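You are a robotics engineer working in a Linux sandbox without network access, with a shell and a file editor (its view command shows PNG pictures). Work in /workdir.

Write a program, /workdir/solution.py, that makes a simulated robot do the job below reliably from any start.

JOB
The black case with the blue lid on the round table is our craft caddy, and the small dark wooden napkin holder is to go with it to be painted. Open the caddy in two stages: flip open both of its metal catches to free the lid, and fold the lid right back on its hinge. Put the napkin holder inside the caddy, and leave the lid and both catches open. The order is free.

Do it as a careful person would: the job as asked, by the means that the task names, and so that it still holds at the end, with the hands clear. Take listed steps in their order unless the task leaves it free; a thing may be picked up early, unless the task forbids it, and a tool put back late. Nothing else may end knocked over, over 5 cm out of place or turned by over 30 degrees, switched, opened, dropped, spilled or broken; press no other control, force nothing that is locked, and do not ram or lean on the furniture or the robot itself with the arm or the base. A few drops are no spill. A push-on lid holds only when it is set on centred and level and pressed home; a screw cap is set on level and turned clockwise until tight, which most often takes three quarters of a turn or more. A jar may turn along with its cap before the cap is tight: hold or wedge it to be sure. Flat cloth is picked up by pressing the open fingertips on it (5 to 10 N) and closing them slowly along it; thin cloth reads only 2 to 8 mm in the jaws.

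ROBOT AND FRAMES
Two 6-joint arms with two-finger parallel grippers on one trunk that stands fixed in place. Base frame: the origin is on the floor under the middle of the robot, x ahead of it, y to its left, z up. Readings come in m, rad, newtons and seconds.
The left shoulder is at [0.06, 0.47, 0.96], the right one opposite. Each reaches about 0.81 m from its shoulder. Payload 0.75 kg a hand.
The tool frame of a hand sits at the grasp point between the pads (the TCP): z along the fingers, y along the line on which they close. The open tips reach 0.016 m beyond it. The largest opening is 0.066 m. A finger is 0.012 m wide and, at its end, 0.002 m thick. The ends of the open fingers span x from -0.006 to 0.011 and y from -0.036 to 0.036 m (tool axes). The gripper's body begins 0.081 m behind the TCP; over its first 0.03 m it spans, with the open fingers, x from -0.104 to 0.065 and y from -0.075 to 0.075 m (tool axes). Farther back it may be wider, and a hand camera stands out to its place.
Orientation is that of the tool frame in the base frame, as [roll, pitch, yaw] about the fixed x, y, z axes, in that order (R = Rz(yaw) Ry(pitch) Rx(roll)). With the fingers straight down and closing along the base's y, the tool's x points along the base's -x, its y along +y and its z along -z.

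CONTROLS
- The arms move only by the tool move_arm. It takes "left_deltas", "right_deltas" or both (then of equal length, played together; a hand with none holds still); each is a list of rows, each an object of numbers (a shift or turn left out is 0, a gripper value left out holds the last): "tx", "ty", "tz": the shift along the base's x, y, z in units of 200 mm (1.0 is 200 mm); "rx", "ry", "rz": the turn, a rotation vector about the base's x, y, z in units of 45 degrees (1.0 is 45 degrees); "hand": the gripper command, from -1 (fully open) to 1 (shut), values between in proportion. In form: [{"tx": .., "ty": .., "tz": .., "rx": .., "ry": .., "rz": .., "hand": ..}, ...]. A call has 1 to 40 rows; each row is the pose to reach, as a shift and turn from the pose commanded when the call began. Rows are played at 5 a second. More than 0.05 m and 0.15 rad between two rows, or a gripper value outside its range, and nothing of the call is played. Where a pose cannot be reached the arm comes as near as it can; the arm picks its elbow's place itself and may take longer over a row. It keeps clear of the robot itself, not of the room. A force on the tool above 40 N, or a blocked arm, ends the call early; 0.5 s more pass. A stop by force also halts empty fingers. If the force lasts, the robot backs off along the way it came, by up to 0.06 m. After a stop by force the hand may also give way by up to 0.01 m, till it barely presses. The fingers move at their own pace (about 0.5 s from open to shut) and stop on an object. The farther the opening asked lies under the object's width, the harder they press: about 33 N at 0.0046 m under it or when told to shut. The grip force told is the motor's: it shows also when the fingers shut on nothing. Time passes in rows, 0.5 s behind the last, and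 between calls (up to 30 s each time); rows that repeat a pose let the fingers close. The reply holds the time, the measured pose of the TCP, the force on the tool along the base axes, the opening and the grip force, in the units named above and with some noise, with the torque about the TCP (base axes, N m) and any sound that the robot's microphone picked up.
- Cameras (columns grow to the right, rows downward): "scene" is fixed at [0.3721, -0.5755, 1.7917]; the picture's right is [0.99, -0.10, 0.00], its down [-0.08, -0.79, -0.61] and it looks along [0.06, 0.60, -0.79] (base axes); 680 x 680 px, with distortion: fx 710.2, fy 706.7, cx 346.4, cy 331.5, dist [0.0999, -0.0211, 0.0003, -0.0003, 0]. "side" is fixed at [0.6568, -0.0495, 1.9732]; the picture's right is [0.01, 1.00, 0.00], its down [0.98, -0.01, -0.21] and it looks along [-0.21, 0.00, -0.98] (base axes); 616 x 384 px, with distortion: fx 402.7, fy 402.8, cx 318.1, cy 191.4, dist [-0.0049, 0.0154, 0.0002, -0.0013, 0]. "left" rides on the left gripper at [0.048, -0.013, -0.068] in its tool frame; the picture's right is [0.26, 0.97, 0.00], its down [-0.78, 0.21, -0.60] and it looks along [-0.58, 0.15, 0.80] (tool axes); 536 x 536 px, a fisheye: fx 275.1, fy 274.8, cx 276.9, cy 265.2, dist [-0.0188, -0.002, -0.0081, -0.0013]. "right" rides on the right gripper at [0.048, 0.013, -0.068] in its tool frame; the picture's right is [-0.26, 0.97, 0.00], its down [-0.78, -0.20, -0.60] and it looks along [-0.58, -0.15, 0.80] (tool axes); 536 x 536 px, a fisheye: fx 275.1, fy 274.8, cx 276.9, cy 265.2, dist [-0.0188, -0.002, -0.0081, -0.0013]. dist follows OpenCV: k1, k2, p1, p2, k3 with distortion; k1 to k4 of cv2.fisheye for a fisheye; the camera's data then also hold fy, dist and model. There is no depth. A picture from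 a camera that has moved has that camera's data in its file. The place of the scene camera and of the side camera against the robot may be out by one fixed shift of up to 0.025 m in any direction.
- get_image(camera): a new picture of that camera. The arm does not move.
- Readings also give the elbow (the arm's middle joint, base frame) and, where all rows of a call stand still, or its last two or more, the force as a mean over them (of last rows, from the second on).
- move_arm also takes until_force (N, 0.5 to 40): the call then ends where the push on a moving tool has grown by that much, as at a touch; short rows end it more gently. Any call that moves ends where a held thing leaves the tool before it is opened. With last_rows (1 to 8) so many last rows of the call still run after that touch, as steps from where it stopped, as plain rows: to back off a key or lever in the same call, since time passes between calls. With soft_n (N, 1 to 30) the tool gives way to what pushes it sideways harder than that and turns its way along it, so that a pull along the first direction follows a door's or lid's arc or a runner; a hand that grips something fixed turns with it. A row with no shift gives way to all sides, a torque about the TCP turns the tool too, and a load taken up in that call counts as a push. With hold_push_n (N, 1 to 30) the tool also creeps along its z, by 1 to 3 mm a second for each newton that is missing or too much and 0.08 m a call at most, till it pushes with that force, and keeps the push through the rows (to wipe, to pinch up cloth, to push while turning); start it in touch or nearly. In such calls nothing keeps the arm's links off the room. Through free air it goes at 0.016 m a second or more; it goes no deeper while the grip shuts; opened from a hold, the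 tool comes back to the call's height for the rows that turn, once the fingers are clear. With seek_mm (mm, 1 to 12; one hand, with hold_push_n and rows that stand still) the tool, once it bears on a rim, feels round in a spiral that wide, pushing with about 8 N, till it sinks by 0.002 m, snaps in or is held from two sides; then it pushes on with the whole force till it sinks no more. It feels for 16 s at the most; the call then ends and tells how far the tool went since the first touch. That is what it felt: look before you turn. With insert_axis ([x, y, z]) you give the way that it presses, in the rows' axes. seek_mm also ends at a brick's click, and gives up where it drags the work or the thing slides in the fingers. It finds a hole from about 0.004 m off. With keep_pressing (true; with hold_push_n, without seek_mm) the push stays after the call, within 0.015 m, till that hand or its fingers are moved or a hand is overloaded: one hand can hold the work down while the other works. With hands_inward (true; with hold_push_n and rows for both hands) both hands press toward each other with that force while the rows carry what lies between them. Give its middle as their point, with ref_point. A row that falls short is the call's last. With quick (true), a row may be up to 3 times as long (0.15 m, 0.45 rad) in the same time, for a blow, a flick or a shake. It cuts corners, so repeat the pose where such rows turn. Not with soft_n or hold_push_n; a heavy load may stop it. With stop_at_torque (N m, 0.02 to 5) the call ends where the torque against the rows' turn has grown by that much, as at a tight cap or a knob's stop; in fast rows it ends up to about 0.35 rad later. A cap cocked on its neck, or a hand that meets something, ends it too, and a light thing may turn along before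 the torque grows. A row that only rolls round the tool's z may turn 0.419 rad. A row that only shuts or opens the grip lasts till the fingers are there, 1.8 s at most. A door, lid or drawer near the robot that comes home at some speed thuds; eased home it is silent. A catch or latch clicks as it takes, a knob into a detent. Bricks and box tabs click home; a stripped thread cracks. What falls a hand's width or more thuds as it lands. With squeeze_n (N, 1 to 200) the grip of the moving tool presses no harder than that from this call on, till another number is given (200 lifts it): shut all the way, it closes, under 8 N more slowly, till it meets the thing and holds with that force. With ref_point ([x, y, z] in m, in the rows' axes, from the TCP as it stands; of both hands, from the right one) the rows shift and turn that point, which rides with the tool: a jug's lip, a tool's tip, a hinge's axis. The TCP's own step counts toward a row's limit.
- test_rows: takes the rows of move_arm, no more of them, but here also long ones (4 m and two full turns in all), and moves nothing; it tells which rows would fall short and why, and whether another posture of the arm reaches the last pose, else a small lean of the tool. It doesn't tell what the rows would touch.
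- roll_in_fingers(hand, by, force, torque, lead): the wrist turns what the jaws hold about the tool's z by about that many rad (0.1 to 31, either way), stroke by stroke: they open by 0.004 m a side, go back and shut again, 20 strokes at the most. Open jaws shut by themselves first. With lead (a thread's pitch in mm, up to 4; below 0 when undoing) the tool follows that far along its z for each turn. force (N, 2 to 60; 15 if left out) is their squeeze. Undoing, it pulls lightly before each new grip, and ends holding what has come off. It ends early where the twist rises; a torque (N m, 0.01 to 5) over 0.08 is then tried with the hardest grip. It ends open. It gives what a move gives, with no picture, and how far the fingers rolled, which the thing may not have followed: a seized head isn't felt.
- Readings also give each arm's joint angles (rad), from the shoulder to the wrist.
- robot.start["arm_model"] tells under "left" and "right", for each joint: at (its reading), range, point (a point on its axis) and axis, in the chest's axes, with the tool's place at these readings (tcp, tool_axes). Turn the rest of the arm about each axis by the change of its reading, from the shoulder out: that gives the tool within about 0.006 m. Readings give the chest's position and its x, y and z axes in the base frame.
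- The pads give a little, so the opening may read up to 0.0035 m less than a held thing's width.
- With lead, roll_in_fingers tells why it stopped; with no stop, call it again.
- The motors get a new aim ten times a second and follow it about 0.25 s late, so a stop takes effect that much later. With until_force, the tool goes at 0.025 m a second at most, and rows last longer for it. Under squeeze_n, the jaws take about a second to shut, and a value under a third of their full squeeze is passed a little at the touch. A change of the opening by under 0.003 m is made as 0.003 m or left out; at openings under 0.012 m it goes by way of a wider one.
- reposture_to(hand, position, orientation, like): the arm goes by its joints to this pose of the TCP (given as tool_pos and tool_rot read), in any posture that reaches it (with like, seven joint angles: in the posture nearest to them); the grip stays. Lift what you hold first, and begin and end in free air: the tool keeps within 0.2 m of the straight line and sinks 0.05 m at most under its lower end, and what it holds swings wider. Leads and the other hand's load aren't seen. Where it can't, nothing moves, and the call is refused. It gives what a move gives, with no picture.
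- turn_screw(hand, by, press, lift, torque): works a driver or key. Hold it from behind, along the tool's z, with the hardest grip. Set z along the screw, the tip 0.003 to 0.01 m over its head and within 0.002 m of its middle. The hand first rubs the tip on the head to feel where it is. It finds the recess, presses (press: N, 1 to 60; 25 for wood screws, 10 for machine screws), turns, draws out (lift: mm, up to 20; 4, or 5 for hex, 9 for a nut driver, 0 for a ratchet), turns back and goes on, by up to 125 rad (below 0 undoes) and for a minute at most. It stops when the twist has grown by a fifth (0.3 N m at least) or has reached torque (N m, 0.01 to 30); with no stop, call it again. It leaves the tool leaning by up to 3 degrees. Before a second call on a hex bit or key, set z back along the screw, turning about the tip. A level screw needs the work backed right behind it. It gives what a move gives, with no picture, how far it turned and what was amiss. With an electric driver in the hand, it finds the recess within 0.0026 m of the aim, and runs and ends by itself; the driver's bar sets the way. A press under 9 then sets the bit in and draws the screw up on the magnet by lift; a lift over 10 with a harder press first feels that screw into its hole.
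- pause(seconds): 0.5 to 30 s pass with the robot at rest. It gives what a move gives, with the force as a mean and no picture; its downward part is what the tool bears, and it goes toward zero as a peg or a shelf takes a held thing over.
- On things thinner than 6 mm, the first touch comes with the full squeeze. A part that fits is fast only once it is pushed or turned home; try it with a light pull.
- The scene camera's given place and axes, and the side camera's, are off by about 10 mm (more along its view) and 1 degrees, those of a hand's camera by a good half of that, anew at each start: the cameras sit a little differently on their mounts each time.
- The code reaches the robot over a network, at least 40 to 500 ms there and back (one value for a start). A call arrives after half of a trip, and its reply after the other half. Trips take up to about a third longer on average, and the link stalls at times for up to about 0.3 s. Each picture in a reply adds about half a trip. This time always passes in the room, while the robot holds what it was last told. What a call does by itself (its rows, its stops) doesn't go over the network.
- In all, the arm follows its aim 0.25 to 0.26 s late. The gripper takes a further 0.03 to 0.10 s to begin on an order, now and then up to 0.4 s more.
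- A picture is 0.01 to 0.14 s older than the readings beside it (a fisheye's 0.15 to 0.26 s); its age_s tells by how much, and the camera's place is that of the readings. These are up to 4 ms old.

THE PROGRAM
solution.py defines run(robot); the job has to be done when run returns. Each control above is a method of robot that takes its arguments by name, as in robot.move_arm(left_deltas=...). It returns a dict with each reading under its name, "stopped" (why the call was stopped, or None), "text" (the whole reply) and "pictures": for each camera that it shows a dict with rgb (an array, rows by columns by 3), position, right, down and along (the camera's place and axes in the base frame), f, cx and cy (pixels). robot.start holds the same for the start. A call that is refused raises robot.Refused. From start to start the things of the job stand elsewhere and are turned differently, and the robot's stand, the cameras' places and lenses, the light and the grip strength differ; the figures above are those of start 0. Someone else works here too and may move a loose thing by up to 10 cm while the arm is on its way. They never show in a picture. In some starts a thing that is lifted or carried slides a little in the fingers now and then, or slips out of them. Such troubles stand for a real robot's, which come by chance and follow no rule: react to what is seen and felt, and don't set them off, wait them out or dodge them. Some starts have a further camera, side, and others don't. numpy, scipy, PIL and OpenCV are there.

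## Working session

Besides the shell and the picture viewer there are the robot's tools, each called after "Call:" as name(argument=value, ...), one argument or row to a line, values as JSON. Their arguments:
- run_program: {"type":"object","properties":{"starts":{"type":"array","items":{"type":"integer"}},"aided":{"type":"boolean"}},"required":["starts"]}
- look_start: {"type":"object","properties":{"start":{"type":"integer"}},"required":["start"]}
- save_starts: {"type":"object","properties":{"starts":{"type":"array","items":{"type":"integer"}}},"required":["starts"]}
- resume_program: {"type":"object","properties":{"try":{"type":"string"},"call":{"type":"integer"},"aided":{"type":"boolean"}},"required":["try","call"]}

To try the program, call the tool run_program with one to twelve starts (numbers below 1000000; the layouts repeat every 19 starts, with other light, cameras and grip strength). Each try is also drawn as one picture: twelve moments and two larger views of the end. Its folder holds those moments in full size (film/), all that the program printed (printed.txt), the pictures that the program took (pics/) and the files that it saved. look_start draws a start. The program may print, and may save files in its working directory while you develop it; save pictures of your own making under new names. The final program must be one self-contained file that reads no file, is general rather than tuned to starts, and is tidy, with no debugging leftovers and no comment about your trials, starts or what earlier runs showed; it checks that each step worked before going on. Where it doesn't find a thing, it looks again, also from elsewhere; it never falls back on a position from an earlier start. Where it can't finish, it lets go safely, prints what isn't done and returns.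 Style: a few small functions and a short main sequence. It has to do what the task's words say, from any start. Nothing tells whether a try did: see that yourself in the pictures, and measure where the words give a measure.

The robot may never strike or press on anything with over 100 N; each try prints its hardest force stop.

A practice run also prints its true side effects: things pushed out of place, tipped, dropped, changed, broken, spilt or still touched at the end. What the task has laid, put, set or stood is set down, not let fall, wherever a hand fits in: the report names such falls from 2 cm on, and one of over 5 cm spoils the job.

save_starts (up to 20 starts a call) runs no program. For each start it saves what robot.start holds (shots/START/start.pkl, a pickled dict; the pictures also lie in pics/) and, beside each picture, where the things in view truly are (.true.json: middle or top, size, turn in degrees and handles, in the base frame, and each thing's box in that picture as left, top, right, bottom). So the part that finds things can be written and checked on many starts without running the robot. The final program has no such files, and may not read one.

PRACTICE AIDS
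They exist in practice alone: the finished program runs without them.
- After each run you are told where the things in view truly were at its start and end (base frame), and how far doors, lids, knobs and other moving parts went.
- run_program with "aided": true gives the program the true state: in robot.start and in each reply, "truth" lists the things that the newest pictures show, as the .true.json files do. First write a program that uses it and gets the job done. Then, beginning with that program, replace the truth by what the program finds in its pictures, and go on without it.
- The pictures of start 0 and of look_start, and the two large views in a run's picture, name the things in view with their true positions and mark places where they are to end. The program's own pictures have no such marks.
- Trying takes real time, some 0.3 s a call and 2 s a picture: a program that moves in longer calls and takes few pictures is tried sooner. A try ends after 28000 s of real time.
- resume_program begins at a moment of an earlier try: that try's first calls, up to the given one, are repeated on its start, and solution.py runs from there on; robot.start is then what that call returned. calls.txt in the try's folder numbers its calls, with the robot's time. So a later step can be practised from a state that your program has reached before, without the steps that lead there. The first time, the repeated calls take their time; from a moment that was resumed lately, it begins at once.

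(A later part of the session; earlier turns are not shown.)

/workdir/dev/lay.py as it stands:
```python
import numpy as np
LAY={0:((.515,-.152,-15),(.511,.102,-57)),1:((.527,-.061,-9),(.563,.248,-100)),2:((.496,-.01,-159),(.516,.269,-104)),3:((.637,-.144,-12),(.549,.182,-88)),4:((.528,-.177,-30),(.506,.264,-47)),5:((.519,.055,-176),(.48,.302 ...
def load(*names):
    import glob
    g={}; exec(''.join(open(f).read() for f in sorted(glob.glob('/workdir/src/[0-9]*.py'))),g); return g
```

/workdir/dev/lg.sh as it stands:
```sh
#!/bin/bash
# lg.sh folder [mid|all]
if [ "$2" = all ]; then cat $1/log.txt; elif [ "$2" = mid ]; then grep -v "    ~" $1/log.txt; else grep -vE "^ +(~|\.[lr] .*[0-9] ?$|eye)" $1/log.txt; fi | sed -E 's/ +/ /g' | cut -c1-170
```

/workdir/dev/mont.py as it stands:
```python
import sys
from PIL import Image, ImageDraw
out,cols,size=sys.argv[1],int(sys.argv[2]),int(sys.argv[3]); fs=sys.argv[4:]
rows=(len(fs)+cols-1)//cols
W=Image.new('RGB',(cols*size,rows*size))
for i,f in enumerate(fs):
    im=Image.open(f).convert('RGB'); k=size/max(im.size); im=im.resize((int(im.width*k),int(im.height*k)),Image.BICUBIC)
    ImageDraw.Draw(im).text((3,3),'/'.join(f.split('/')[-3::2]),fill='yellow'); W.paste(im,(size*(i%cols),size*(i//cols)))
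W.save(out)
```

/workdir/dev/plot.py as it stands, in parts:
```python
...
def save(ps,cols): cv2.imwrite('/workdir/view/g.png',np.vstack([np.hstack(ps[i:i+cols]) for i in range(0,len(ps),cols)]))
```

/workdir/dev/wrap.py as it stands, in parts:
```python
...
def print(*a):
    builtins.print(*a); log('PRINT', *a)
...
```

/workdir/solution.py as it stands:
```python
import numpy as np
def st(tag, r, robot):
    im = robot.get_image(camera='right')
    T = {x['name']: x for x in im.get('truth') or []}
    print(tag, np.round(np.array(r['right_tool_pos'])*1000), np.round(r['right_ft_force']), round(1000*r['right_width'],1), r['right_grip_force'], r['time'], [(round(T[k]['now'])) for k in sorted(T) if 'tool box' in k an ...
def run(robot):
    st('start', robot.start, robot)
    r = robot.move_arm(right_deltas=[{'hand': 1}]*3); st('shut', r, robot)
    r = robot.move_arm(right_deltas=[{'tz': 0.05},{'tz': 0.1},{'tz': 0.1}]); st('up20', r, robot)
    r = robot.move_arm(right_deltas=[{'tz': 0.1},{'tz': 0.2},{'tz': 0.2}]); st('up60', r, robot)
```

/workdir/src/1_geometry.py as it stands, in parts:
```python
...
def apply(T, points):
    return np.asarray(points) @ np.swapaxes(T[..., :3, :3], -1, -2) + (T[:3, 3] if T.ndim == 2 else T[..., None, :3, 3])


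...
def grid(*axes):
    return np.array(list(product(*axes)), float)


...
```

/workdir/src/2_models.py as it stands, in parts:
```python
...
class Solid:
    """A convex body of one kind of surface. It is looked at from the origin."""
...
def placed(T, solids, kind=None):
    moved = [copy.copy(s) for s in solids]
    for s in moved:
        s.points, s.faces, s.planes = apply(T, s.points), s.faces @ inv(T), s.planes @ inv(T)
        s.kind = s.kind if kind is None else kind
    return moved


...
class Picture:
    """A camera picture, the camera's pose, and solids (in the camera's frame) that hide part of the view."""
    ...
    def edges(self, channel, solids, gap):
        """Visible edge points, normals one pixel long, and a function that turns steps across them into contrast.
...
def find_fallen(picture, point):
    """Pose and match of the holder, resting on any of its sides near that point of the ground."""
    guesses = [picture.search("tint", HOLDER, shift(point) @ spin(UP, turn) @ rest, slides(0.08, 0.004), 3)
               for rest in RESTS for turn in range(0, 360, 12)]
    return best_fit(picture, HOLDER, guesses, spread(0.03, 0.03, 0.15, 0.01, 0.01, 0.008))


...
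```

Call:
resume_program(
  try="029_start66",
  call=56,
  aided=true,
)

```text
start 66: the program ran to its end; ended at 129 s after 7 calls; force stops 0; side effects: tool box was pushed out of place; tool box right catch is still touched; picture: runs/030_start66/film.png
truly, at the start (base frame, m): left catch of the tool box middle [0.641, -0.207, 0.987], turned to 0.0 degrees (shut 0.0, open 95.0); right catch of the tool box middle [0.424, -0.151, 0.987], turned to 0.0 degrees (shut 0.0, open 95.0); tool box lid middle [0.505, -0.286, 0.997], turned to -0.0 degrees (shut 0.0, open 105.0); napkin holder middle [0.528, 0.26, 0.867], turned -69.0 degrees; tool box middle [0.505, -0.287, 0.891], turned 166.0 degrees; blue reel of thread middle [0.546, -0.5, 0.85], turned 90.0 degrees; table window left curtain middle [0.603, 0.716, 1.288], slid to 0.0 (shut 0.0, open 0.2)
truly, at the end (base frame, m): left catch of the tool box middle [0.57, -0.199, 0.969], turned to 95.0 degrees (shut 0.0, open 95.0); right catch of the tool box middle [0.344, -0.175, 1.015], turned to 27.8 degrees (shut 0.0, open 95.0); tool box lid middle [0.417, -0.335, 1.01], turned to -0.0 degrees (shut 0.0, open 105.0); napkin holder middle [0.528, 0.26, 0.867], turned -69.0 degrees; tool box middle [0.421, -0.321, 0.906], turned 165.0 degrees; table window left curtain middle [0.603, 0.716, 1.288], slid to 0.0 (shut 0.0, open 0.2); blue reel of thread middle [0.546, -0.5, 0.85], turned 90.0 degrees
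truly, parts that move: left catch of the tool box turns from 0 (shut) to 95 (open) degrees: 0 at the start, 0 to 95 on the way, 95 at the end; right catch of the tool box turns from 0 (shut) to 95 (open) degrees: 0 at the start, 0 to 27.8 on the way, 27.8 at the end; tool box lid turns from 0 (shut) to 105 (open) degrees: -0 at the start, -0 to -0 on the way, -0 at the end; table window left curtain slides from 0 (shut) to 200 (open) mm: 0 at the start, 0 to 0 on the way, 0 at the end
start [ 334. -192. 1030.] [ 4. 11. 31.] 26.7 0.1 123.5 [95, 13, 0] [0.424, -0.297, 0.892] 0
shut [ 336. -187. 1032.] [ 4.  7. 19.] 0.0 18.2 125.2 [95, 9, 0] [0.421, -0.301, 0.891] 0
up20 [ 334. -194. 1033.] [-12.  -4.  -7.] 0.0 18.8 126.8 [95, 13, 0] [0.42, -0.313, 0.891] 0
up60 [ 337. -200. 1064.] [-11. -10. -17.] 0.0 18.5 128.3 [95, 28, 0] [0.421, -0.321, 0.906] 9
```

```bash
cd /workdir/runs/030_start66 && ls pics | grep png | tail -8; cd pics; python - <<'E'
from PIL import Image
import glob
fs=sorted(glob.glob('*_right.png'))[-4:]
W=Image.new('RGB',(1400,1400))
for i,f in enumerate(fs):
    W.paste(Image.open(f).convert('RGB').crop((170,100,400,330)).resize((700,700),Image.BICUBIC),(700*(i%2),700*(i//2)))
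W.save('/tmp/m.png')
E
```

```text
071_right.png
073_right.png
075_right.png
077_right.png
```

View /tmp/m.png

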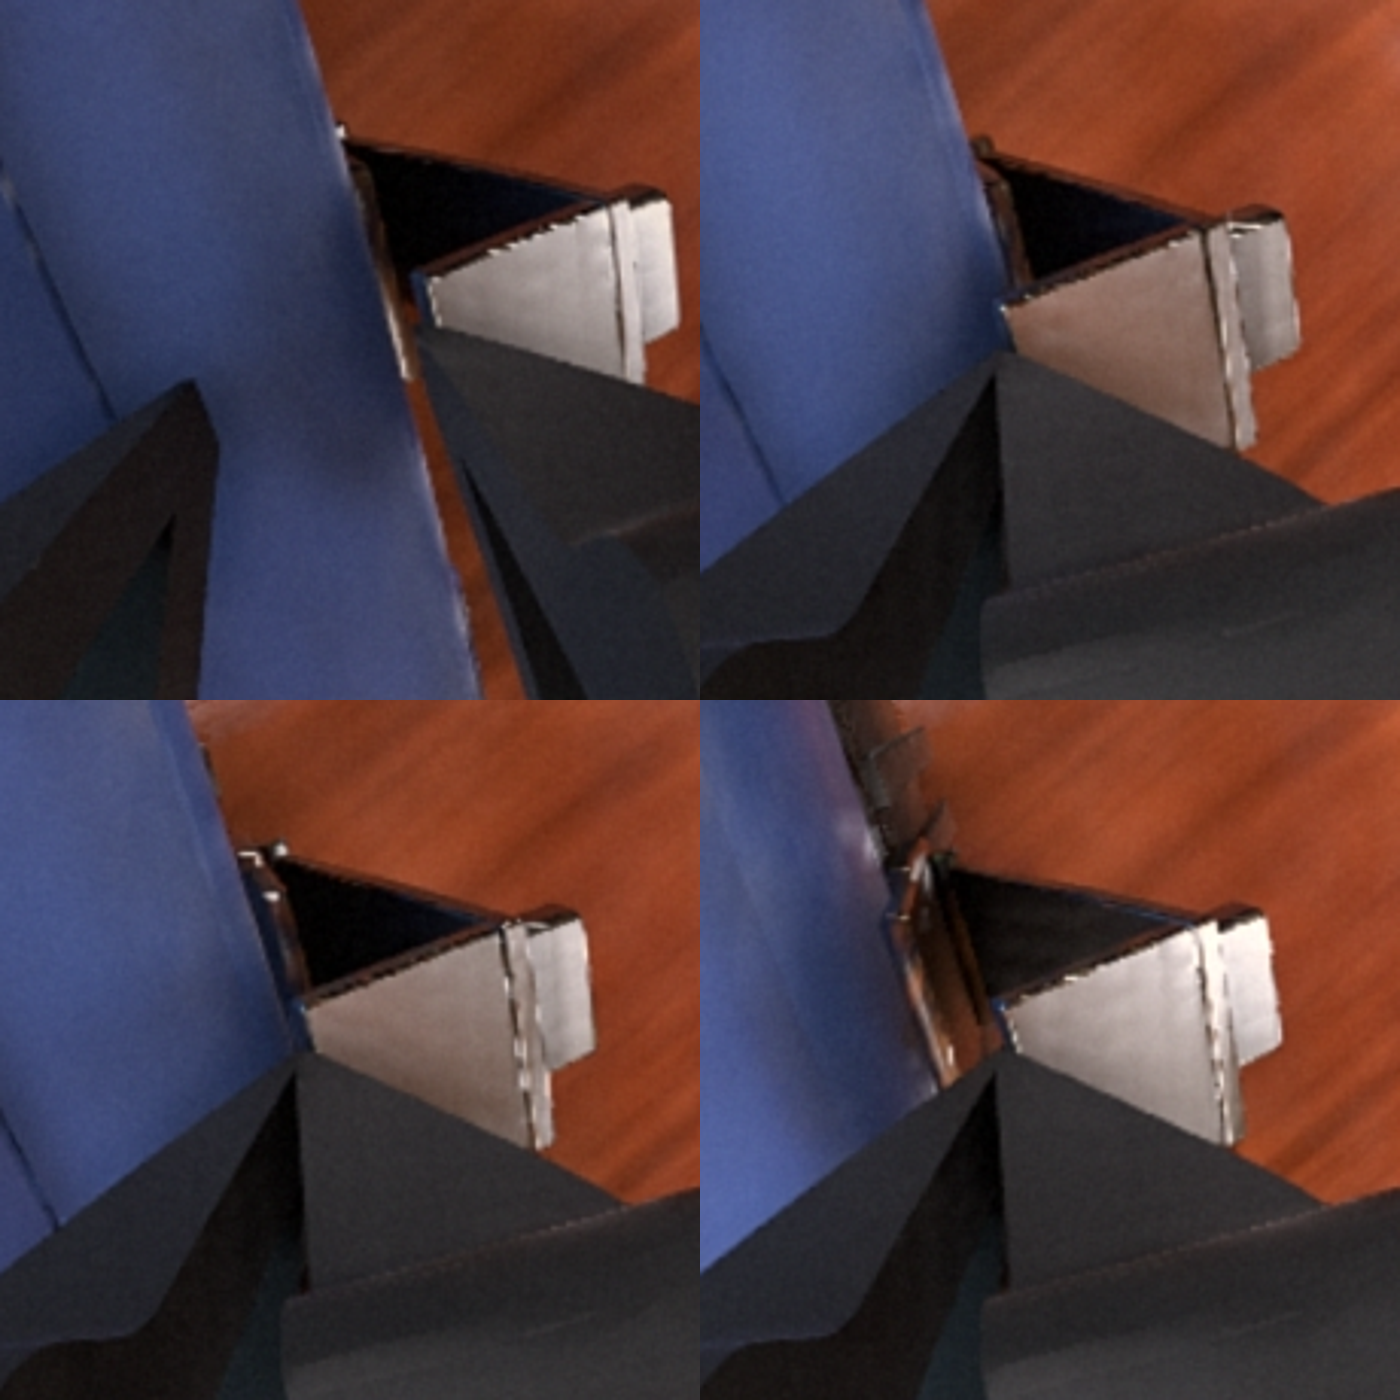

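```bash
cd /workdir && cat > dev/snag.py <<'E'
import numpy as np
a=np.radians(164); u=np.array([np.cos(a),np.sin(a),0]); v=np.array([-np.sin(a),np.cos(a),0]); z=np.array([0,0,1.])
def st(tag, r, robot):
    im = robot.get_image(camera='right')
    T = {x['name']: x for x in im.get('truth') or []}
    c=np.array(T['tool box']['centre']); p=np.array(r['right_tool_pos'])-c
    print(tag, np.round(1000*np.array([p@u,p@v,p[2]])), np.round(r['right_ft_force']), round(1000*r['right_width'],1), r['time'], [(round(T[k]['now'])) for k in sorted(T) if 'tool box' in k and 'now' in T[k]], c, T['tool box'].get('tilt'))
def go(robot, tag, rows):
    out=[]
    for du,dv,dz,ru,rz,w in rows:
        d=(du*u+dv*v+dz*z)/200; r=(ru*u+rz*z)/45
        out.append(dict(zip(('tx','ty','tz','rx','ry','rz','hand'),map(float,[*d,*r,1-2*w/66]))))
    st(tag, robot.move_arm(right_deltas=out+out[-1:]), robot)
E
cp dev/snag.py solution.py; cat >> solution.py <<'E'
def run(robot):
    st('start', robot.start, robot)
    go(robot,'ease',[(0,0,8,0,0,27),(0,0,16,0,0,27)])
    go(robot,'out20',[(0,-10,0,0,0,14),(0,-20,0,0,0,0),(0,-30,0,0,0,0)])
    go(robot,'down',[(0,0,-8,0,0,0),(0,0,-16,0,0,0)])
    go(robot,'down',[(0,0,-4,0,0,0),(0,0,-8,0,0,0)])
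    go(robot,'up',[(0,0,15,0,0,0),(0,0,30,0,0,0),(0,0,50,0,0,0)])
E
```

```text
(no output)
```

Call:
resume_program(
  try="029_start66",
  call=56,
  aided=true,
)

```text
start 66: the program ran to its end; ended at 132 s after 11 calls; force stops 0; side effects: tool box was pushed out of place; picture: runs/031_start66/film.png
truly, at the start (base frame, m): left catch of the tool box middle [0.641, -0.207, 0.987], turned to 0.0 degrees (shut 0.0, open 95.0); right catch of the tool box middle [0.424, -0.151, 0.987], turned to 0.0 degrees (shut 0.0, open 95.0); tool box lid middle [0.505, -0.286, 0.997], turned to -0.0 degrees (shut 0.0, open 105.0); napkin holder middle [0.528, 0.26, 0.867], turned -69.0 degrees; tool box middle [0.505, -0.287, 0.891], turned 166.0 degrees; blue reel of thread middle [0.546, -0.5, 0.85], turned 90.0 degrees; table window left curtain middle [0.603, 0.716, 1.288], slid to 0.0 (shut 0.0, open 0.2)
truly, at the end (base frame, m): left catch of the tool box middle [0.573, -0.177, 0.93], turned to 95.0 degrees (shut 0.0, open 95.0); right catch of the tool box middle [0.351, -0.141, 0.978], turned to 34.0 degrees (shut 0.0, open 95.0); tool box lid middle [0.422, -0.305, 0.997], turned to -0.0 degrees (shut 0.0, open 105.0); napkin holder middle [0.528, 0.26, 0.867], turned -69.0 degrees; tool box middle [0.421, -0.306, 0.891], turned 165.0 degrees; table window left curtain middle [0.603, 0.716, 1.288], slid to 0.0 (shut 0.0, open 0.2)
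truly, parts that move: left catch of the tool box turns from 0 (shut) to 95 (open) degrees: 0 at the start, 0 to 95 on the way, 95 at the end; right catch of the tool box turns from 0 (shut) to 95 (open) degrees: 0 at the start, 0 to 34 on the way, 34 at the end; tool box lid turns from 0 (shut) to 105 (open) degrees: -0 at the start, -0 to -0 on the way, -0 at the end; table window left curtain slides from 0 (shut) to 200 (open) mm: 0 at the start, 0 to 0 on the way, 0 at the end
start [116. -76. 138.] [ 4. 11. 31.] 26.7 123.5 [95, 13, 0] [ 0.424 -0.297  0.892] 0
ease [114. -80. 139.] [-9. -6. -1.] 27.7 125.5 [95, 15, 0] [ 0.422 -0.305  0.891] 0
out20 [ 112. -108.  142.] [-13. -11.   1.] 0.0 127.2 [95, 25, 0] [ 0.421 -0.306  0.891] 0
down [ 112. -116.  141.] [ 9.  8. 28.] 0.0 128.8 [95, 30, 0] [ 0.421 -0.306  0.891] 0
down [ 111. -112.  117.] [0. 1. 6.] 0.0 130.3 [95, 34, 0] [ 0.421 -0.306  0.891] 0
up [ 111. -112.  157.] [-7. -6. -7.] 0.0 132.1 [95, 34, 0] [ 0.421 -0.306  0.891] 0
```

```bash
cd /workdir && cp dev/snag.py solution.py; cat >> solution.py <<'E'
def run(robot):
    st('start', robot.start, robot)
    go(robot,'ease',[(0,-4,8,0,0,18),(0,-9,14,0,0,9),(0,-13,16,0,0,0)])
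    P=lambda a: np.array([-112-83.6*np.sin(np.radians(a-19)),104+83.6*np.cos(np.radians(a-19))])
    for a0,a1 in ((13,45),(45,65),(65,80),(80,95)):
        go(robot,f'arc{a1}',[(0,*(P(a)-P(a0)),0,0,0) for a in np.linspace(a0,a1,5)[1:]])
    go(robot,'up',[(0,0,15,0,0,0),(0,0,30,0,0,0)])
E
```

```text
(no output)
```

Call:
resume_program(
  try="029_start66",
  call=56,
  aided=true,
)

```text
start 66: the program ran to its end; ended at 135 s after 13 calls; force stops 0; side effects: tool box was pushed out of place; picture: runs/032_start66/film.png
truly, at the start (base frame, m): left catch of the tool box middle [0.641, -0.207, 0.987], turned to 0.0 degrees (shut 0.0, open 95.0); right catch of the tool box middle [0.424, -0.151, 0.987], turned to 0.0 degrees (shut 0.0, open 95.0); tool box lid middle [0.505, -0.286, 0.997], turned to -0.0 degrees (shut 0.0, open 105.0); napkin holder middle [0.528, 0.26, 0.867], turned -69.0 degrees; tool box middle [0.505, -0.287, 0.891], turned 166.0 degrees; blue reel of thread middle [0.546, -0.5, 0.85], turned 90.0 degrees; table window left curtain middle [0.603, 0.716, 1.288], slid to 0.0 (shut 0.0, open 0.2)
truly, at the end (base frame, m): left catch of the tool box middle [0.575, -0.171, 0.93], turned to 95.0 degrees (shut 0.0, open 95.0); right catch of the tool box middle [0.359, -0.111, 0.935], turned to 89.6 degrees (shut 0.0, open 95.0); tool box lid middle [0.423, -0.298, 0.997], turned to -0.0 degrees (shut 0.0, open 105.0); napkin holder middle [0.528, 0.26, 0.867], turned -69.0 degrees; tool box middle [0.423, -0.299, 0.891], turned 164.0 degrees; table window left curtain middle [0.603, 0.716, 1.288], slid to 0.0 (shut 0.0, open 0.2)
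truly, parts that move: left catch of the tool box turns from 0 (shut) to 95 (open) degrees: 0 at the start, 0 to 95 on the way, 95 at the end; right catch of the tool box turns from 0 (shut) to 95 (open) degrees: 0 at the start, 0 to 89.6 on the way, 89.6 at the end; tool box lid turns from 0 (shut) to 105 (open) degrees: -0 at the start, -0 to -0 on the way, -0 at the end; table window left curtain slides from 0 (shut) to 200 (open) mm: 0 at the start, 0 to 0 on the way, 0 at the end
start [116. -76. 138.] [ 4. 11. 31.] 26.7 123.5 [95, 13, 0] [ 0.424 -0.297  0.892] 0
ease [114. -90. 142.] [-12.  -8.  -0.] 0.0 125.2 [95, 13, 0] [ 0.422 -0.301  0.891] 0
arc45 [ 112. -130.  129.] [-12. -11.  -4.] 0.0 127.2 [95, 42, 0] [ 0.423 -0.3    0.891] 0
arc65 [ 111. -154.  111.] [ -8. -10.  -2.] 0.0 129.1 [95, 62, 0] [ 0.423 -0.3    0.891] 0
arc80 [ 111. -166.   93.] [-10. -12.  -3.] 0.0 131.1 [95, 76, 0] [ 0.423 -0.3    0.891] 0
arc95 [ 110. -176.   77.] [ 0. -1.  6.] 0.0 133.0 [95, 90, 0] [ 0.423 -0.299  0.891] 0
up [ 110. -175.   95.] [-6. -7. -6.] 0.0 134.6 [95, 90, 0] [ 0.423 -0.299  0.891] 0
```

```bash
cd /workdir && for s in 65 67 70; do echo "#### $s"; dev/lg.sh runs/029_start$s | sed -n '/DROP/,$p' | cut -c1-150 | head -24; done
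```

```text
#### 65
 DROP at [ 467.6 -21.3 1025.5] [-0. -0. 1.]
 > heard: thud
 > heard: thud
PRINT Setback: the napkin holder slipped out of the fingers.
 track m0.70 (0.611,-0.149,-115) away 29 TRUE 95 94 105 too[0.613, -0.15, 0.891]-115.0/0 nap[-0.055, 0.324, 0.037]-132.0/0
 fallen #129 m0.76 at [ 500 -336 830] [ 503 -297 896] [-0. 0. 1.] [-0.055, 0.324, 0.037]-132.0/0
== pick_holder #129
 pick inf None None
PRINT Setback: the napkin holder is out of reach.
 track m0.70 (0.611,-0.149,-115) away 29 TRUE 95 94 105 too[0.613, -0.15, 0.891]-115.0/0 nap[-0.055, 0.324, 0.037]-132.0/0
 fallen #134 m0.75 at [ 500 -336 830] [ 510 -303 888] [-0. 0. 1.] [-0.055, 0.324, 0.037]-132.0/0
== pick_holder #134
 pick inf None None
PRINT Setback: the napkin holder is out of reach.
 track m0.71 (0.611,-0.149,-115) away 29 TRUE 95 94 105 too[0.613, -0.15, 0.891]-115.0/0 nap[-0.055, 0.324, 0.037]-132.0/0
 fallen #139 m0.75 at [ 500 -336 830] [ 472 -291 867] [ 0. -0. -1.] [-0.055, 0.324, 0.037]-132.0/0
== pick_holder #139
 pick inf None None
PRINT Setback: the napkin holder is out of reach.
 track m0.70 (0.611,-0.150,-115) away 29 TRUE 95 94 105 too[0.613, -0.15, 0.891]-115.0/0 nap[-0.055, 0.324, 0.037]-132.0/0
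 fallen #144 m0.69 at [ 500 -336 830] [ 486 -296 868] [-0. -0. -1.] [-0.055, 0.324, 0.037]-132.0/0
== pick_holder #144
 pick inf None None
PRINT Setback: the napkin holder is out of reach.
#### 67
 DROP at [ 421.8 -94.5 1075.1] [ 0. -0.1 1. ]
 > heard: thud
PRINT Setback: the napkin holder slipped out of the fingers.
 track m0.76 (0.537,-0.079,2) away 28 TRUE 95 95 105 too[0.537, -0.073, 0.891]2.0/0 nap[0.64, -0.058, 0.859]-60.0/90
 fallen #130 m0.46 at [540 608 830] [544 685 845] [-0. 1. -0.] [0.64, -0.058, 0.859]-60.0/90
 fallen #133 m0.42 at [556 592 830] [559 650 871] [ 0. -0. -1.] [0.64, -0.058, 0.859]-60.0/90
 fallen #136 m0.29 at [457 -82 834] [ 416 -116 860] [0. 1. 0.] [0.64, -0.058, 0.859]-60.0/90
 fallen #138 m0.74 at [617 -76 834] [641 -64 860] [-0. 1. -0.] [0.64, -0.058, 0.859]-60.0/90
== pick_holder #138
 pick inf None None
PRINT Setback: the napkin holder is out of reach.
 track m0.77 (0.537,-0.079,2) away 28 TRUE 95 95 105 too[0.537, -0.073, 0.891]2.0/0 nap[0.64, -0.058, 0.859]-60.0/90
 fallen #143 m0.45 at [540 600 830] [580 532 853] [-0.1 1. 0. ] [0.64, -0.058, 0.859]-60.0/90
 fallen #146 m0.48 at [556 584 830] [568 635 896] [ 0. 0. -1.] [0.64, -0.058, 0.859]-60.0/90
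 fallen #149 m0.31 at [458 -82 834] [ 442 -164 866] [-0. 0. -1.] [0.64, -0.058, 0.859]-60.0/90
 fallen #151 m0.77 at [617 -76 834] [641 -64 859] [-0. 1. -0.] [0.64, -0.058, 0.859]-60.0/90
== pick_holder #151
 pick inf None None
PRINT Setback: the napkin holder is out of reach.
 track m0.76 (0.538,-0.079,2) away 28 TRUE 95 95 105 too[0.537, -0.073, 0.891]2.0/0 nap[0.64, -0.058, 0.859]-60.0/90
 fallen #156 m0.47 at [540 608 830] [581 533 857] [-0.1 1. 0. ] [0.64, -0.058, 0.859]-60.0/90
 fallen #159 m0.51 at [556 592 830] [489 641 893] [ 0. 0. -1.] [0.64, -0.058, 0.859]-60.0/90
 fallen #162 m0.32 at [458 -82 834] [ 434 -166 861] [ 0. 0. -1.] [0.64, -0.058, 0.859]-60.0/90
 fallen #164 m0.74 at [617 -76 834] [641 -64 860] [ 0. 1. -0.] [0.64, -0.058, 0.859]-60.0/90
#### 70
 DROP at [ 429.4 75. 1035.2] [-0. 0. 1.]
 > heard: thud
PRINT Setback: the napkin holder slipped out of the fingers.
 track m0.86 (0.518,0.022,-44) away 25 TRUE 95 95 105 too[0.514, 0.021, 0.891]-45.0/0 nap[0.418, 0.096, 0.871]133.0/0
 fallen #127 m0.14 at [ 628 -384 830] [ 544 -408 866] [-0. 0. 1.] [0.418, 0.096, 0.871]133.0/0
 fallen #131 m0.34 at [ 524 -592 830] [ 554 -536 855] [-0. 1. 0.] [0.418, 0.096, 0.871]133.0/0
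 fallen #134 m0.81 at [461 78 834] [421 96 869] [ 0. 0. -1.] [0.418, 0.096, 0.871]133.0/0
== pick_holder #134
 pick inf None None
PRINT Setback: the napkin holder is out of reach.
 track m0.82 (0.518,0.022,-45) away 25 TRUE 95 95 105 too[0.514, 0.021, 0.891]-45.0/0 nap[0.418, 0.096, 0.871]133.0/0
 fallen #139 m0.18 at [ 628 -384 830] [ 714 -460 879] [ 0. -0. -1.] [0.418, 0.096, 0.871]133.0/0
 fallen #143 m0.47 at [ 524 -592 830] [ 454 -567 862] [ 0.1 1. -0. ] [0.418, 0.096, 0.871]133.0/0
 fallen #146 m0.81 at [461 78 834] [421 96 869] [-0. -0. -1.] [0.418, 0.096, 0.871]133.0/0
== pick_holder #146
 pick inf None None
PRINT Setback: the napkin holder is out of reach.
 track m0.82 (0.518,0.022,-45) away 25 TRUE 95 95 105 too[0.514, 0.021, 0.891]-45.0/0 nap[0.418, 0.096, 0.871]133.0/0
 fallen #151 m0.28 at [ 620 -392 830] [ 525 -378 878] [-1. -0. -0.] [0.418, 0.096, 0.871]133.0/0
 fallen #155 m0.37 at [ 516 -600 830] [ 550 -532 856] [0. 1. 0.] [0.418, 0.096, 0.871]133.0/0
 fallen #158 m0.82 at [461 78 834] [421 96 869] [-0. 0. -1.] [0.418, 0.096, 0.871]133.0/0
== pick_holder #158
 pick inf None None
PRINT Setback: the napkin holder is out of reach.
```

```bash
cd /workdir && python dev/mont.py /tmp/m.png 3 500 runs/029_start65/ov129_fall.jpg runs/029_start65/ov139_fall.jpg runs/029_start70/ov134_fall.jpg; for s in 71 72 69 68; do echo "#### $s"; dev/lg.sh runs/029_start$s | sed -n '/DROP/,$p' | grep -v "^ track" | cut -c1-150 | head -14; done
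```

```text
#### 71
 DROP at [ 378.9 369.6 1352.4] [ 0.8 -0.4 0.5]
 > heard: thud, thud, thud, thud
PRINT Setback: the napkin holder slipped out of the fingers.
 fallen #131 m0.46 at [636 168 830] [682 134 865] [ 0. -0. -1.] [-0.37, 0.193, 0.025]-49.0/90
 fallen #134 m0.29 at [620 400 830] [560 477 858] [0. 1. 0.] [-0.37, 0.193, 0.025]-49.0/90
 fallen #137 m0.33 at [406 86 834] [352 85 863] [ 0.1 1. -0. ] [-0.37, 0.193, 0.025]-49.0/90
 fallen #139 m0.21 at [564 59 834] [571 -13 870] [ 0. -0. -1.] [-0.37, 0.193, 0.025]-49.0/90
 fallen #147 m0.45 at [676 496 830] [647 549 886] [-1. -0. -0.] [-0.37, 0.193, 0.025]-49.0/90
 fallen #154 m0.30 at [ 356 -224 830] [ 296 -137 864] [ 0. -0. -1.] [-0.37, 0.193, 0.025]-49.0/90
 fallen #158 m0.42 at [ 372 -432 830] [ 294 -364 861] [-0.2 1. 0. ] [-0.37, 0.193, 0.025]-49.0/90
PRINT Setback: the napkin holder is not to be seen.
 fallen #163 m0.50 at [636 168 830] [647 127 882] [-1. 0. 0.] [-0.37, 0.193, 0.025]-49.0/90
 fallen #166 m0.29 at [604 392 830] [553 474 858] [ 0. 1. -0.] [-0.37, 0.193, 0.025]-49.0/90
 fallen #169 m0.31 at [406 86 834] [376 133 862] [0. 1. 0.] [-0.37, 0.193, 0.025]-49.0/90
#### 72
 DROP at [369.1 -82.6 901.9] [-0.1 -0. 1. ]
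PRINT Setback: the napkin holder slipped out of the fingers.
 fallen #107 m0.88 at [348 -96 830] [ 347 -101 867] [-0. 0. 1.] [0.351, -0.102, 0.867]86.0/0
== pick_holder #107
 pick 6.0 right 45
 nearby #109 m0.86 [ 0.5 -0.6 0.4] [-0.1 0. 0.1] TRUE 95 95 105 too[0.648, -0.223, 0.891]-86.0/0 nap[0.351, -0.102, 0.867]86.0/0
 held #115 m0.20 tilt 5 tip [ 17 -22 38] was [-20 -21 38] turn 6 [ 345 -139 891] [0.345, -0.177, 0.894]84.0/1
 plan the inside of the caddy right cost 5.1 z [-0.61 0.35 -0.71] d0.592
 held #118 m0.40 tilt 59 tip [ 30 -21 48] was [-20 -22 38] turn 59 [ 642 -236 1036] [0.631, -0.262, 1.015]63.0/1
 register r #119 m0.66 new[-3 0 -2][ 0. 0.1 -0.2] z[ 0.1 0.2 -0.1 -0.3 1.5 -0.5]
== set_down #119 0.834 0.019
 pressed 5 above -3.2 tip[ 4 30 39] F[-12 -4 8];
 held #124 m0.23 tilt 2 tip [ 33 -21 36] was [-20 -22 38] turn 3 [ 639 -244 872] [0.635, -0.264, 0.871]63.0/0
END TRUE 95 95 105 too[0.648, -0.223, 0.891]-86.0/0 nap[0.635, -0.263, 0.871]62.0/0 cpu 49s
#### 69
 DROP at [ 488. 274.6 1006.4] [-0. 0. 1.]
 > heard: thud
PRINT Setback: the napkin holder slipped out of the fingers.
 fallen #103 m0.79 at [460 296 830] [465 294 864] [ 0. -0. -1.] [0.464, 0.294, 0.867]19.0/0
== pick_holder #103
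 pick 14.2 left -135
 nearby #106 m0.75 [-1.4 0.4 -1.7] [-0.6 -0.8 0.1] TRUE 95 95 105 too[0.516, -0.016, 0.891]-101.0/0 nap[0.464, 0.294, 0.867]19.0/0
 held #112 m0.84 tilt 179 tip [29 22 55] was [30 21 54] turn 1 [464 291 892] [0.464, 0.291, 0.894]19.0/0
== hand_over #112
 held #115 m0.83 tilt 3 tip [24 22 54] was [29 22 55] turn 3 [ 474 65 1125] [0.47, 0.059, 1.131]-120.0/176
 nearby #117 m0.66 [-1.6 -5.5 9.1] [-0.5 -0.7 -5.5] TRUE 95 95 105 too[0.516, -0.016, 0.891]-101.0/0 nap[0.47, 0.059, 1.13]-120.0/176
 held #124 m0.62 tilt 6 tip [-47 -22 61] was [-20 -22 38] turn 4 [ 496 75 1118] [0.486, 0.08, 1.114]-124.0/173
 plan the inside of the caddy right cost 1.1 z [-0.86 0.26 -0.44] d0.557
 held #129 m0.51 tilt 6 tip [-50 -21 53] was [-47 -22 61] turn 5 [ 561 83 1019] [0.558, 0.077, 1.02]-119.0/175
#### 68
 DROP at [ 554.5 -43.2 1028.3] [ 0. -0.1 1. ]
 > heard: thud
PRINT Setback: the napkin holder slipped out of the fingers.
 fallen #132 m0.29 at [ 700 -128 830] [ 607 -200 867] [-0. -0. 1.] [0.514, -0.052, 0.871]-129.0/0
 fallen #135 m0.46 at [ 324 -320 830] [ 244 -395 871] [-0. 0. -1.] [0.514, -0.052, 0.871]-129.0/0
 fallen #137 m0.83 at [588 -59 834] [514 -53 870] [-0. -0. -1.] [0.514, -0.052, 0.871]-129.0/0
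== pick_holder #137
 pick inf None None
PRINT Setback: the napkin holder is out of reach.
 fallen #143 m0.33 at [ 700 -128 830] [ 616 -206 900] [-1. -0. 0.] [0.514, -0.052, 0.871]-129.0/0
 fallen #146 m0.47 at [ 332 -320 830] [ 274 -306 858] [ 0.2 1. -0. ] [0.514, -0.052, 0.871]-129.0/0
 fallen #148 m0.82 at [588 -59 834] [514 -53 870] [ 0. -0. -1.] [0.514, -0.052, 0.871]-129.0/0
== pick_holder #148
 pick inf None None
```

View /tmp/m.png

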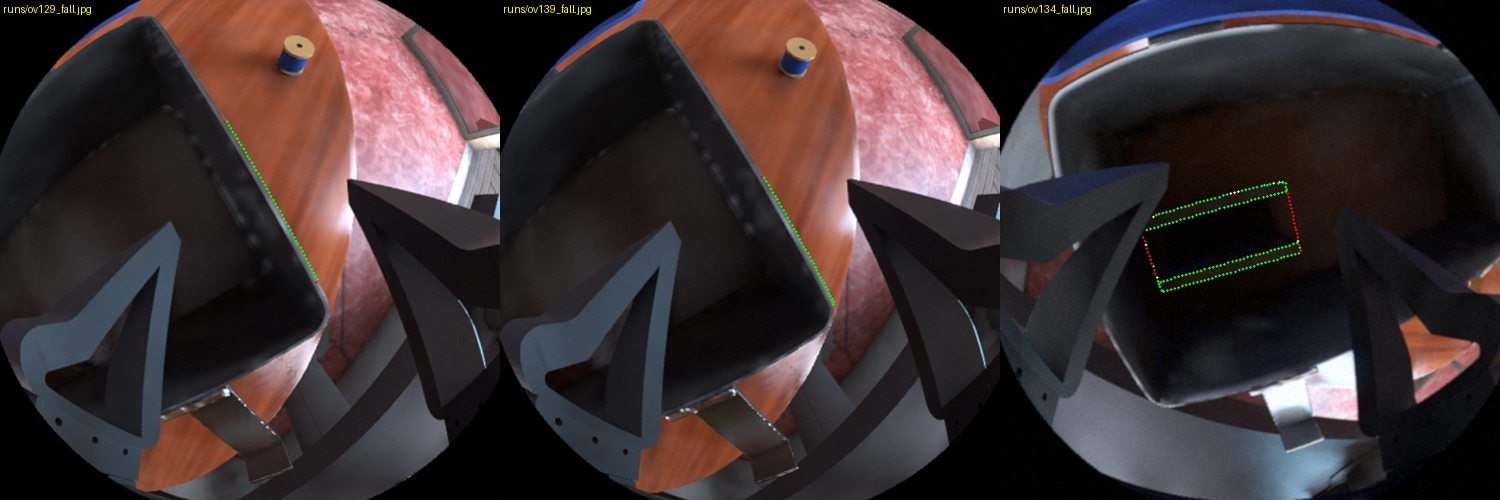

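```bash
cd /workdir && ls runs/*/fall*.pkl | wc -l; ls runs/*/fall*.pkl | cut -d/ -f2 | uniq -c; ls runs/*/held*.pkl | wc -l; ls runs/*/near*.pkl | wc -l; nproc; cat dev/py dev/ed.py; ls dev; cat dev/h2.py | head -40
```

```text
122
      7 029_start65
     28 029_start67
     21 029_start68
      1 029_start69
     21 029_start70
     43 029_start71
      1 029_start72
86
28
2
#!/bin/bash
OMP_NUM_THREADS=1 PYTHONPATH=/workdir/dev:$PYTHONPATH exec python "$@"
def rep(f,a,b):
    f='/workdir/src/'+f if '/' not in f else f
    s=open(f).read(); assert s.count(a)==1,(f,a,s.count(a)); open(f,'w').write(s.replace(a,b))
def cut(f,a,b,new):
    f='/workdir/src/'+f if '/' not in f else f
    s=open(f).read(); assert s.count(a)==1,(f,a,s.count(a)); i=s.index(a); j=s.index(b,i+1) if b else len(s); open(f,'w').write(s[:i]+new+s[j:])
an4.py
ba.py
ba2.py
c1.py
ch.py
drop.py
e1.py
e10.py
e2.py
e3.py
e4.py
e5.py
e6.py
e7.py
e8.py
e9.py
ed.py
g1.py
h1.py
h2.py
h3.py
h4.py
h5.py
lay.py
lg.sh
lib0.py
lib1.py
mk.sh
mont.py
p1.py
p2.py
p3.py
p4.py
p5.py
p6.py
plot.py
py
q.pkl
q1.py
q2.py
q3.py
r1.py
r2.py
s1.py
s2.py
s3.py
snag.py
t1.py
t2.py
trk0.py
v1.py
v2.py
v3.py
vis0.py
wrap.py
x1.py
x2.py
from lay import *; globals().update(load()); import pickle,glob,sys,time
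np.set_printoptions(precision=0,suppress=True,linewidth=200)
def draw(p,shape,T,txt):
    im=np.ascontiguousarray((255*(np.asarray(p.lens['rgb'])/255.)**0.6).astype(np.uint8)[...,::-1])
    X,N,off,ok=p.offsets('tint',placed(inv(p.pose)@T,shape),3)
    for y,x,o,g in zip(*p.pixels(X),off,ok): cv2.circle(im,(round(x),round(y)),1,(0,255,0) if g and abs(o)<1.3 else (0,255,255) if g else (0,0,255),-1)
    cv2.putText(im,txt,(5,520),0,0.7,(0,255,255),2)
    return cv2.resize(im,(380,380),interpolation=cv2.INTER_AREA)
def sheet(ims):
    ims+=[ims[0]*0]*(-len(ims)%4); cv2.imwrite('/tmp/m.png',np.vstack([np.hstack(ims[i:i+4]) for i in range(0,len(ims),4)]))
def find_in_hand(picture,tool,T):
    steps=np.arange(-0.027,0.028,0.003)
    moves=tool@shift(grid(steps,[0],steps))@inv(tool)
    fits=[]
    for a in range(-56,57,8):
        guess=tool@spin(V,float(a),TIP)@inv(tool)@T
        guess=picture.search('tint',HOLDER,guess,moves,5)
        fits.append(picture.fit('tint',HOLDER,guess,spread(0.015,0.2,0.015,0.01,0.001,0.01),tool,reaches=(10,7,5,3)))
    return sorted(fits,key=lambda f:-f[1])
if __name__=='__main__':
  ims=[]
  fs=sorted(glob.glob('/workdir/runs/027*/held*.pkl'))
  for f in [fs[i] for i in (0,1,2,3,4,5,6,7,10,11,12,18)]:
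    lens,eye,ld,w,tool,tr=pickle.load(open(f,'rb'))
    p=Picture(lens); p.pose=tool@inv(eye); p.cover=placed(eye,finger_shape(w),IGNORED)
    t0=time.time(); fits=find_in_hand(p,tool,tool@ld); T,m=fits[0]
    other=next(m2 for T2,m2 in fits if (apart(T,T2)>(0.01,8)).any())
    name=f.split('start')[1][:10]
    print(name,f"m{m:.2f}/{other:.2f} tilt {np.degrees(np.arccos(T[2,2])):.0f} true {tr['tilt']}",'tip',1000*apply(inv(T)@tool,TIP),'nom',1000*apply(inv(ld),TIP),'err',1000*(apply(T,0.0375*UP)-tr['centre']),f'{time.time()-t0:.1f}s')
    ims.append(draw(p,HOLDER,T,name))
  sheet(ims)
```

```bash
cd /workdir/dev && cat lay.py | head -20; cat > f1.py <<'E'
from lay import *; G=load(); globals().update(G); import pickle,glob,sys,time
np.set_printoptions(precision=1,suppress=True,linewidth=200)
NEW=[Solid(grid((-x, x), y, z), DARK) for x, y, z in [(0.05,(-0.025, -0.018), (0.0002, 0.075)), (0.05,(0.018, 0.025), (0.0002, 0.075)), (0.0498,(-0.0248, 0.0248), (0, 0.008))]]
if sys.argv[1]=='new': HOLDER[:]=NEW
fs=[]
for s,k in ((65,3),(67,8),(68,6),(69,1),(70,6),(71,7),(72,1)): fs+=sorted(glob.glob(f'/workdir/runs/029_start{s}/fall*.pkl'))[:k]
for f in fs:
    lens,P,cover,point,tr=pickle.load(open(f,'rb'))
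    p=Picture(lens); p.pose=P; p.cover=[Solid(a,k) for a,k in cover]
    t0=time.time(); T,m=find_fallen(p,point)
    n=len(p.edges('tint',placed(inv(p.pose)@T,HOLDER),4)[0])
    e=1000*norm(apply(T,0.0375*UP)-tr['centre'])
    print(f.split('start')[1][:10],f"m{m:.2f} n{n} up{T[2,2]:.0f} true{tr['tilt']} err{e:.0f} vis{norm((point-tr['centre'])[:2])<0.1}",f'{time.time()-t0:.1f}s',flush=True)
E
./py f1.py old > /tmp/a.txt & ./py f1.py new > /tmp/b.txt; wait; paste /tmp/a.txt /tmp/b.txt
```

```text
import numpy as np
LAY={0:((.515,-.152,-15),(.511,.102,-57)),1:((.527,-.061,-9),(.563,.248,-100)),2:((.496,-.01,-159),(.516,.269,-104)),3:((.637,-.144,-12),(.549,.182,-88)),4:((.528,-.177,-30),(.506,.264,-47)),5:((.519,.055,-176),(.48,.302,37)),6:((.649,-.195,-41),(.544,.286,60)),7:((.619,-.299,-170),(.569,.132,-155)),8:((.641,-.141,-115),(.617,.196,-10)),9:((.505,-.287,166),(.528,.26,-69)),10:((.558,-.055,2),(.529,.391,-44)),11:((.522,-.105,-136),(.541,.234,-49)),12:((.5,-.016,-101),(.484,.289,15)),13:((.539,.019,-56),(.569,.329,118)),14:((.492,.087,7),(.573,.325,-168)),15:((.638,-.226,-87),(.423,.143,110)),16:((.494,-.163,-178),(.548,.33,4)),17:((.589,.017,-172),(.491,.253,178)),18:((.612,-.103,-138),(.475,.3,103))}
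def load(*names):
    import glob
    g={}; exec(''.join(open(f).read() for f in sorted(glob.glob('/workdir/src/[0-9]*.py'))),g); return g
65/fall129 m0.76 n47 up1 true0 err1199 visFalse 6.1s	65/fall129 m0.76 n47 up1 true0 err1199 visFalse 6.3s
65/fall134 m0.75 n45 up1 true0 err1199 visFalse 6.1s	65/fall134 m0.73 n40 up1 true0 err1199 visFalse 5.8s
65/fall139 m0.75 n39 up-1 true0 err1159 visFalse 5.8s	65/fall139 m0.72 n35 up-0 true0 err1169 visFalse 5.5s
67/fall130 m0.46 n189 up-0 true90 err750 visFalse 7.5s	67/fall130 m0.53 n164 up-0 true90 err745 visFalse 7.1s
67/fall133 m0.42 n251 up-1 true90 err712 visFalse 7.7s	67/fall133 m0.56 n214 up-1 true90 err721 visFalse 7.3s
67/fall136 m0.29 n97 up0 true90 err232 visFalse 6.0s	67/fall136 m0.30 n97 up-0 true90 err232 visFalse 5.5s
67/fall138 m0.74 n194 up-0 true90 err6 visTrue 6.5s	67/fall138 m0.76 n203 up0 true90 err7 visTrue 6.3s
67/fall143 m0.45 n98 up0 true90 err593 visFalse 7.6s	67/fall143 m0.44 n98 up-0 true90 err593 visFalse 7.3s
67/fall146 m0.48 n286 up-1 true90 err697 visFalse 7.7s	67/fall146 m0.58 n170 up-1 true90 err723 visFalse 7.4s
67/fall149 m0.31 n237 up-1 true90 err224 visFalse 5.7s	67/fall149 m0.28 n191 up-1 true90 err183 visFalse 5.3s
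67/fall151 m0.77 n199 up-0 true90 err6 visTrue 6.6s	67/fall151 m0.76 n197 up-0 true90 err6 visTrue 5.9s
68/fall132 m0.29 n3 up1 true0 err175 visFalse 4.3s	68/fall132 m0.25 n3 up1 true0 err187 visFalse 4.2s
68/fall135 m0.46 n171 up-1 true0 err436 visFalse 8.4s	68/fall135 m0.40 n181 up-1 true0 err323 visFalse 7.8s
68/fall137 m0.83 n267 up-1 true0 err1 visTrue 7.3s	68/fall137 m0.86 n237 up1 true0 err1 visTrue 6.9s
68/fall143 m0.33 n5 up0 true0 err187 visFalse 4.2s	68/fall143 m0.29 n16 up0 true0 err186 visFalse 4.2s
68/fall146 m0.47 n69 up-0 true0 err350 visFalse 7.8s	68/fall146 m0.47 n73 up-0 true0 err350 visFalse 7.0s
68/fall148 m0.82 n271 up-1 true0 err2 visTrue 6.5s	68/fall148 m0.86 n231 up1 true0 err2 visTrue 6.7s
69/fall103 m0.79 n226 up-1 true0 err3 visTrue 8.6s	69/fall103 m0.81 n223 up1 true0 err3 visTrue 8.1s
70/fall127 m0.14 n146 up1 true0 err520 visFalse 8.9s	70/fall127 m0.16 n93 up-1 true0 err474 visFalse 7.1s
70/fall131 m0.34 n67 up0 true0 err647 visFalse 7.3s	70/fall131 m0.67 n5 up-1 true0 err605 visFalse 6.8s
70/fall134 m0.81 n222 up-1 true0 err4 visTrue 5.6s	70/fall134 m0.84 n195 up1 true0 err4 visTrue 5.0s
70/fall139 m0.18 n66 up-1 true0 err630 visFalse 7.0s	70/fall139 m0.14 n103 up-0 true0 err455 visFalse 7.1s
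70/fall143 m0.47 n144 up-0 true0 err664 visFalse 7.5s	70/fall143 m0.47 n143 up-0 true0 err664 visFalse 7.1s
70/fall146 m0.81 n226 up-1 true0 err4 visTrue 5.9s	70/fall146 m0.85 n189 up1 true0 err4 visTrue 5.3s
71/fall131 m0.46 n123 up-1 true90 err1348 visFalse 6.7s	71/fall131 m0.60 n90 up-1 true90 err1351 visFalse 6.6s
71/fall134 m0.29 n117 up0 true90 err1281 visFalse 7.4s	71/fall134 m0.30 n116 up-0 true90 err1281 visFalse 7.0s
71/fall137 m0.33 n115 up-0 true90 err1111 visFalse 5.2s	71/fall137 m0.43 n149 up-1 true90 err1132 visFalse 5.2s
71/fall139 m0.21 n173 up-1 true90 err1281 visFalse 5.8s	71/fall139 m0.30 n78 up-1 true90 err1193 visFalse 5.6s
71/fall147 m0.45 n210 up-0 true90 err1379 visFalse 7.2s	71/fall147 m0.48 n195 up-0 true90 err1379 visFalse 6.9s
71/fall154 m0.30 n252 up-1 true90 err1121 visFalse 7.7s	71/fall154 m0.36 n179 up-1 true90 err1158 visFalse 6.8s
71/fall158 m0.42 n92 up0 true90 err1204 visFalse 7.4s	71/fall158 m0.49 n115 up-0 true90 err1195 visFalse 6.9s
72/fall107 m0.88 n256 up1 true0 err4 visTrue 7.4s	72/fall107 m0.93 n228 up1 true0 err4 visTrue 6.8s
```

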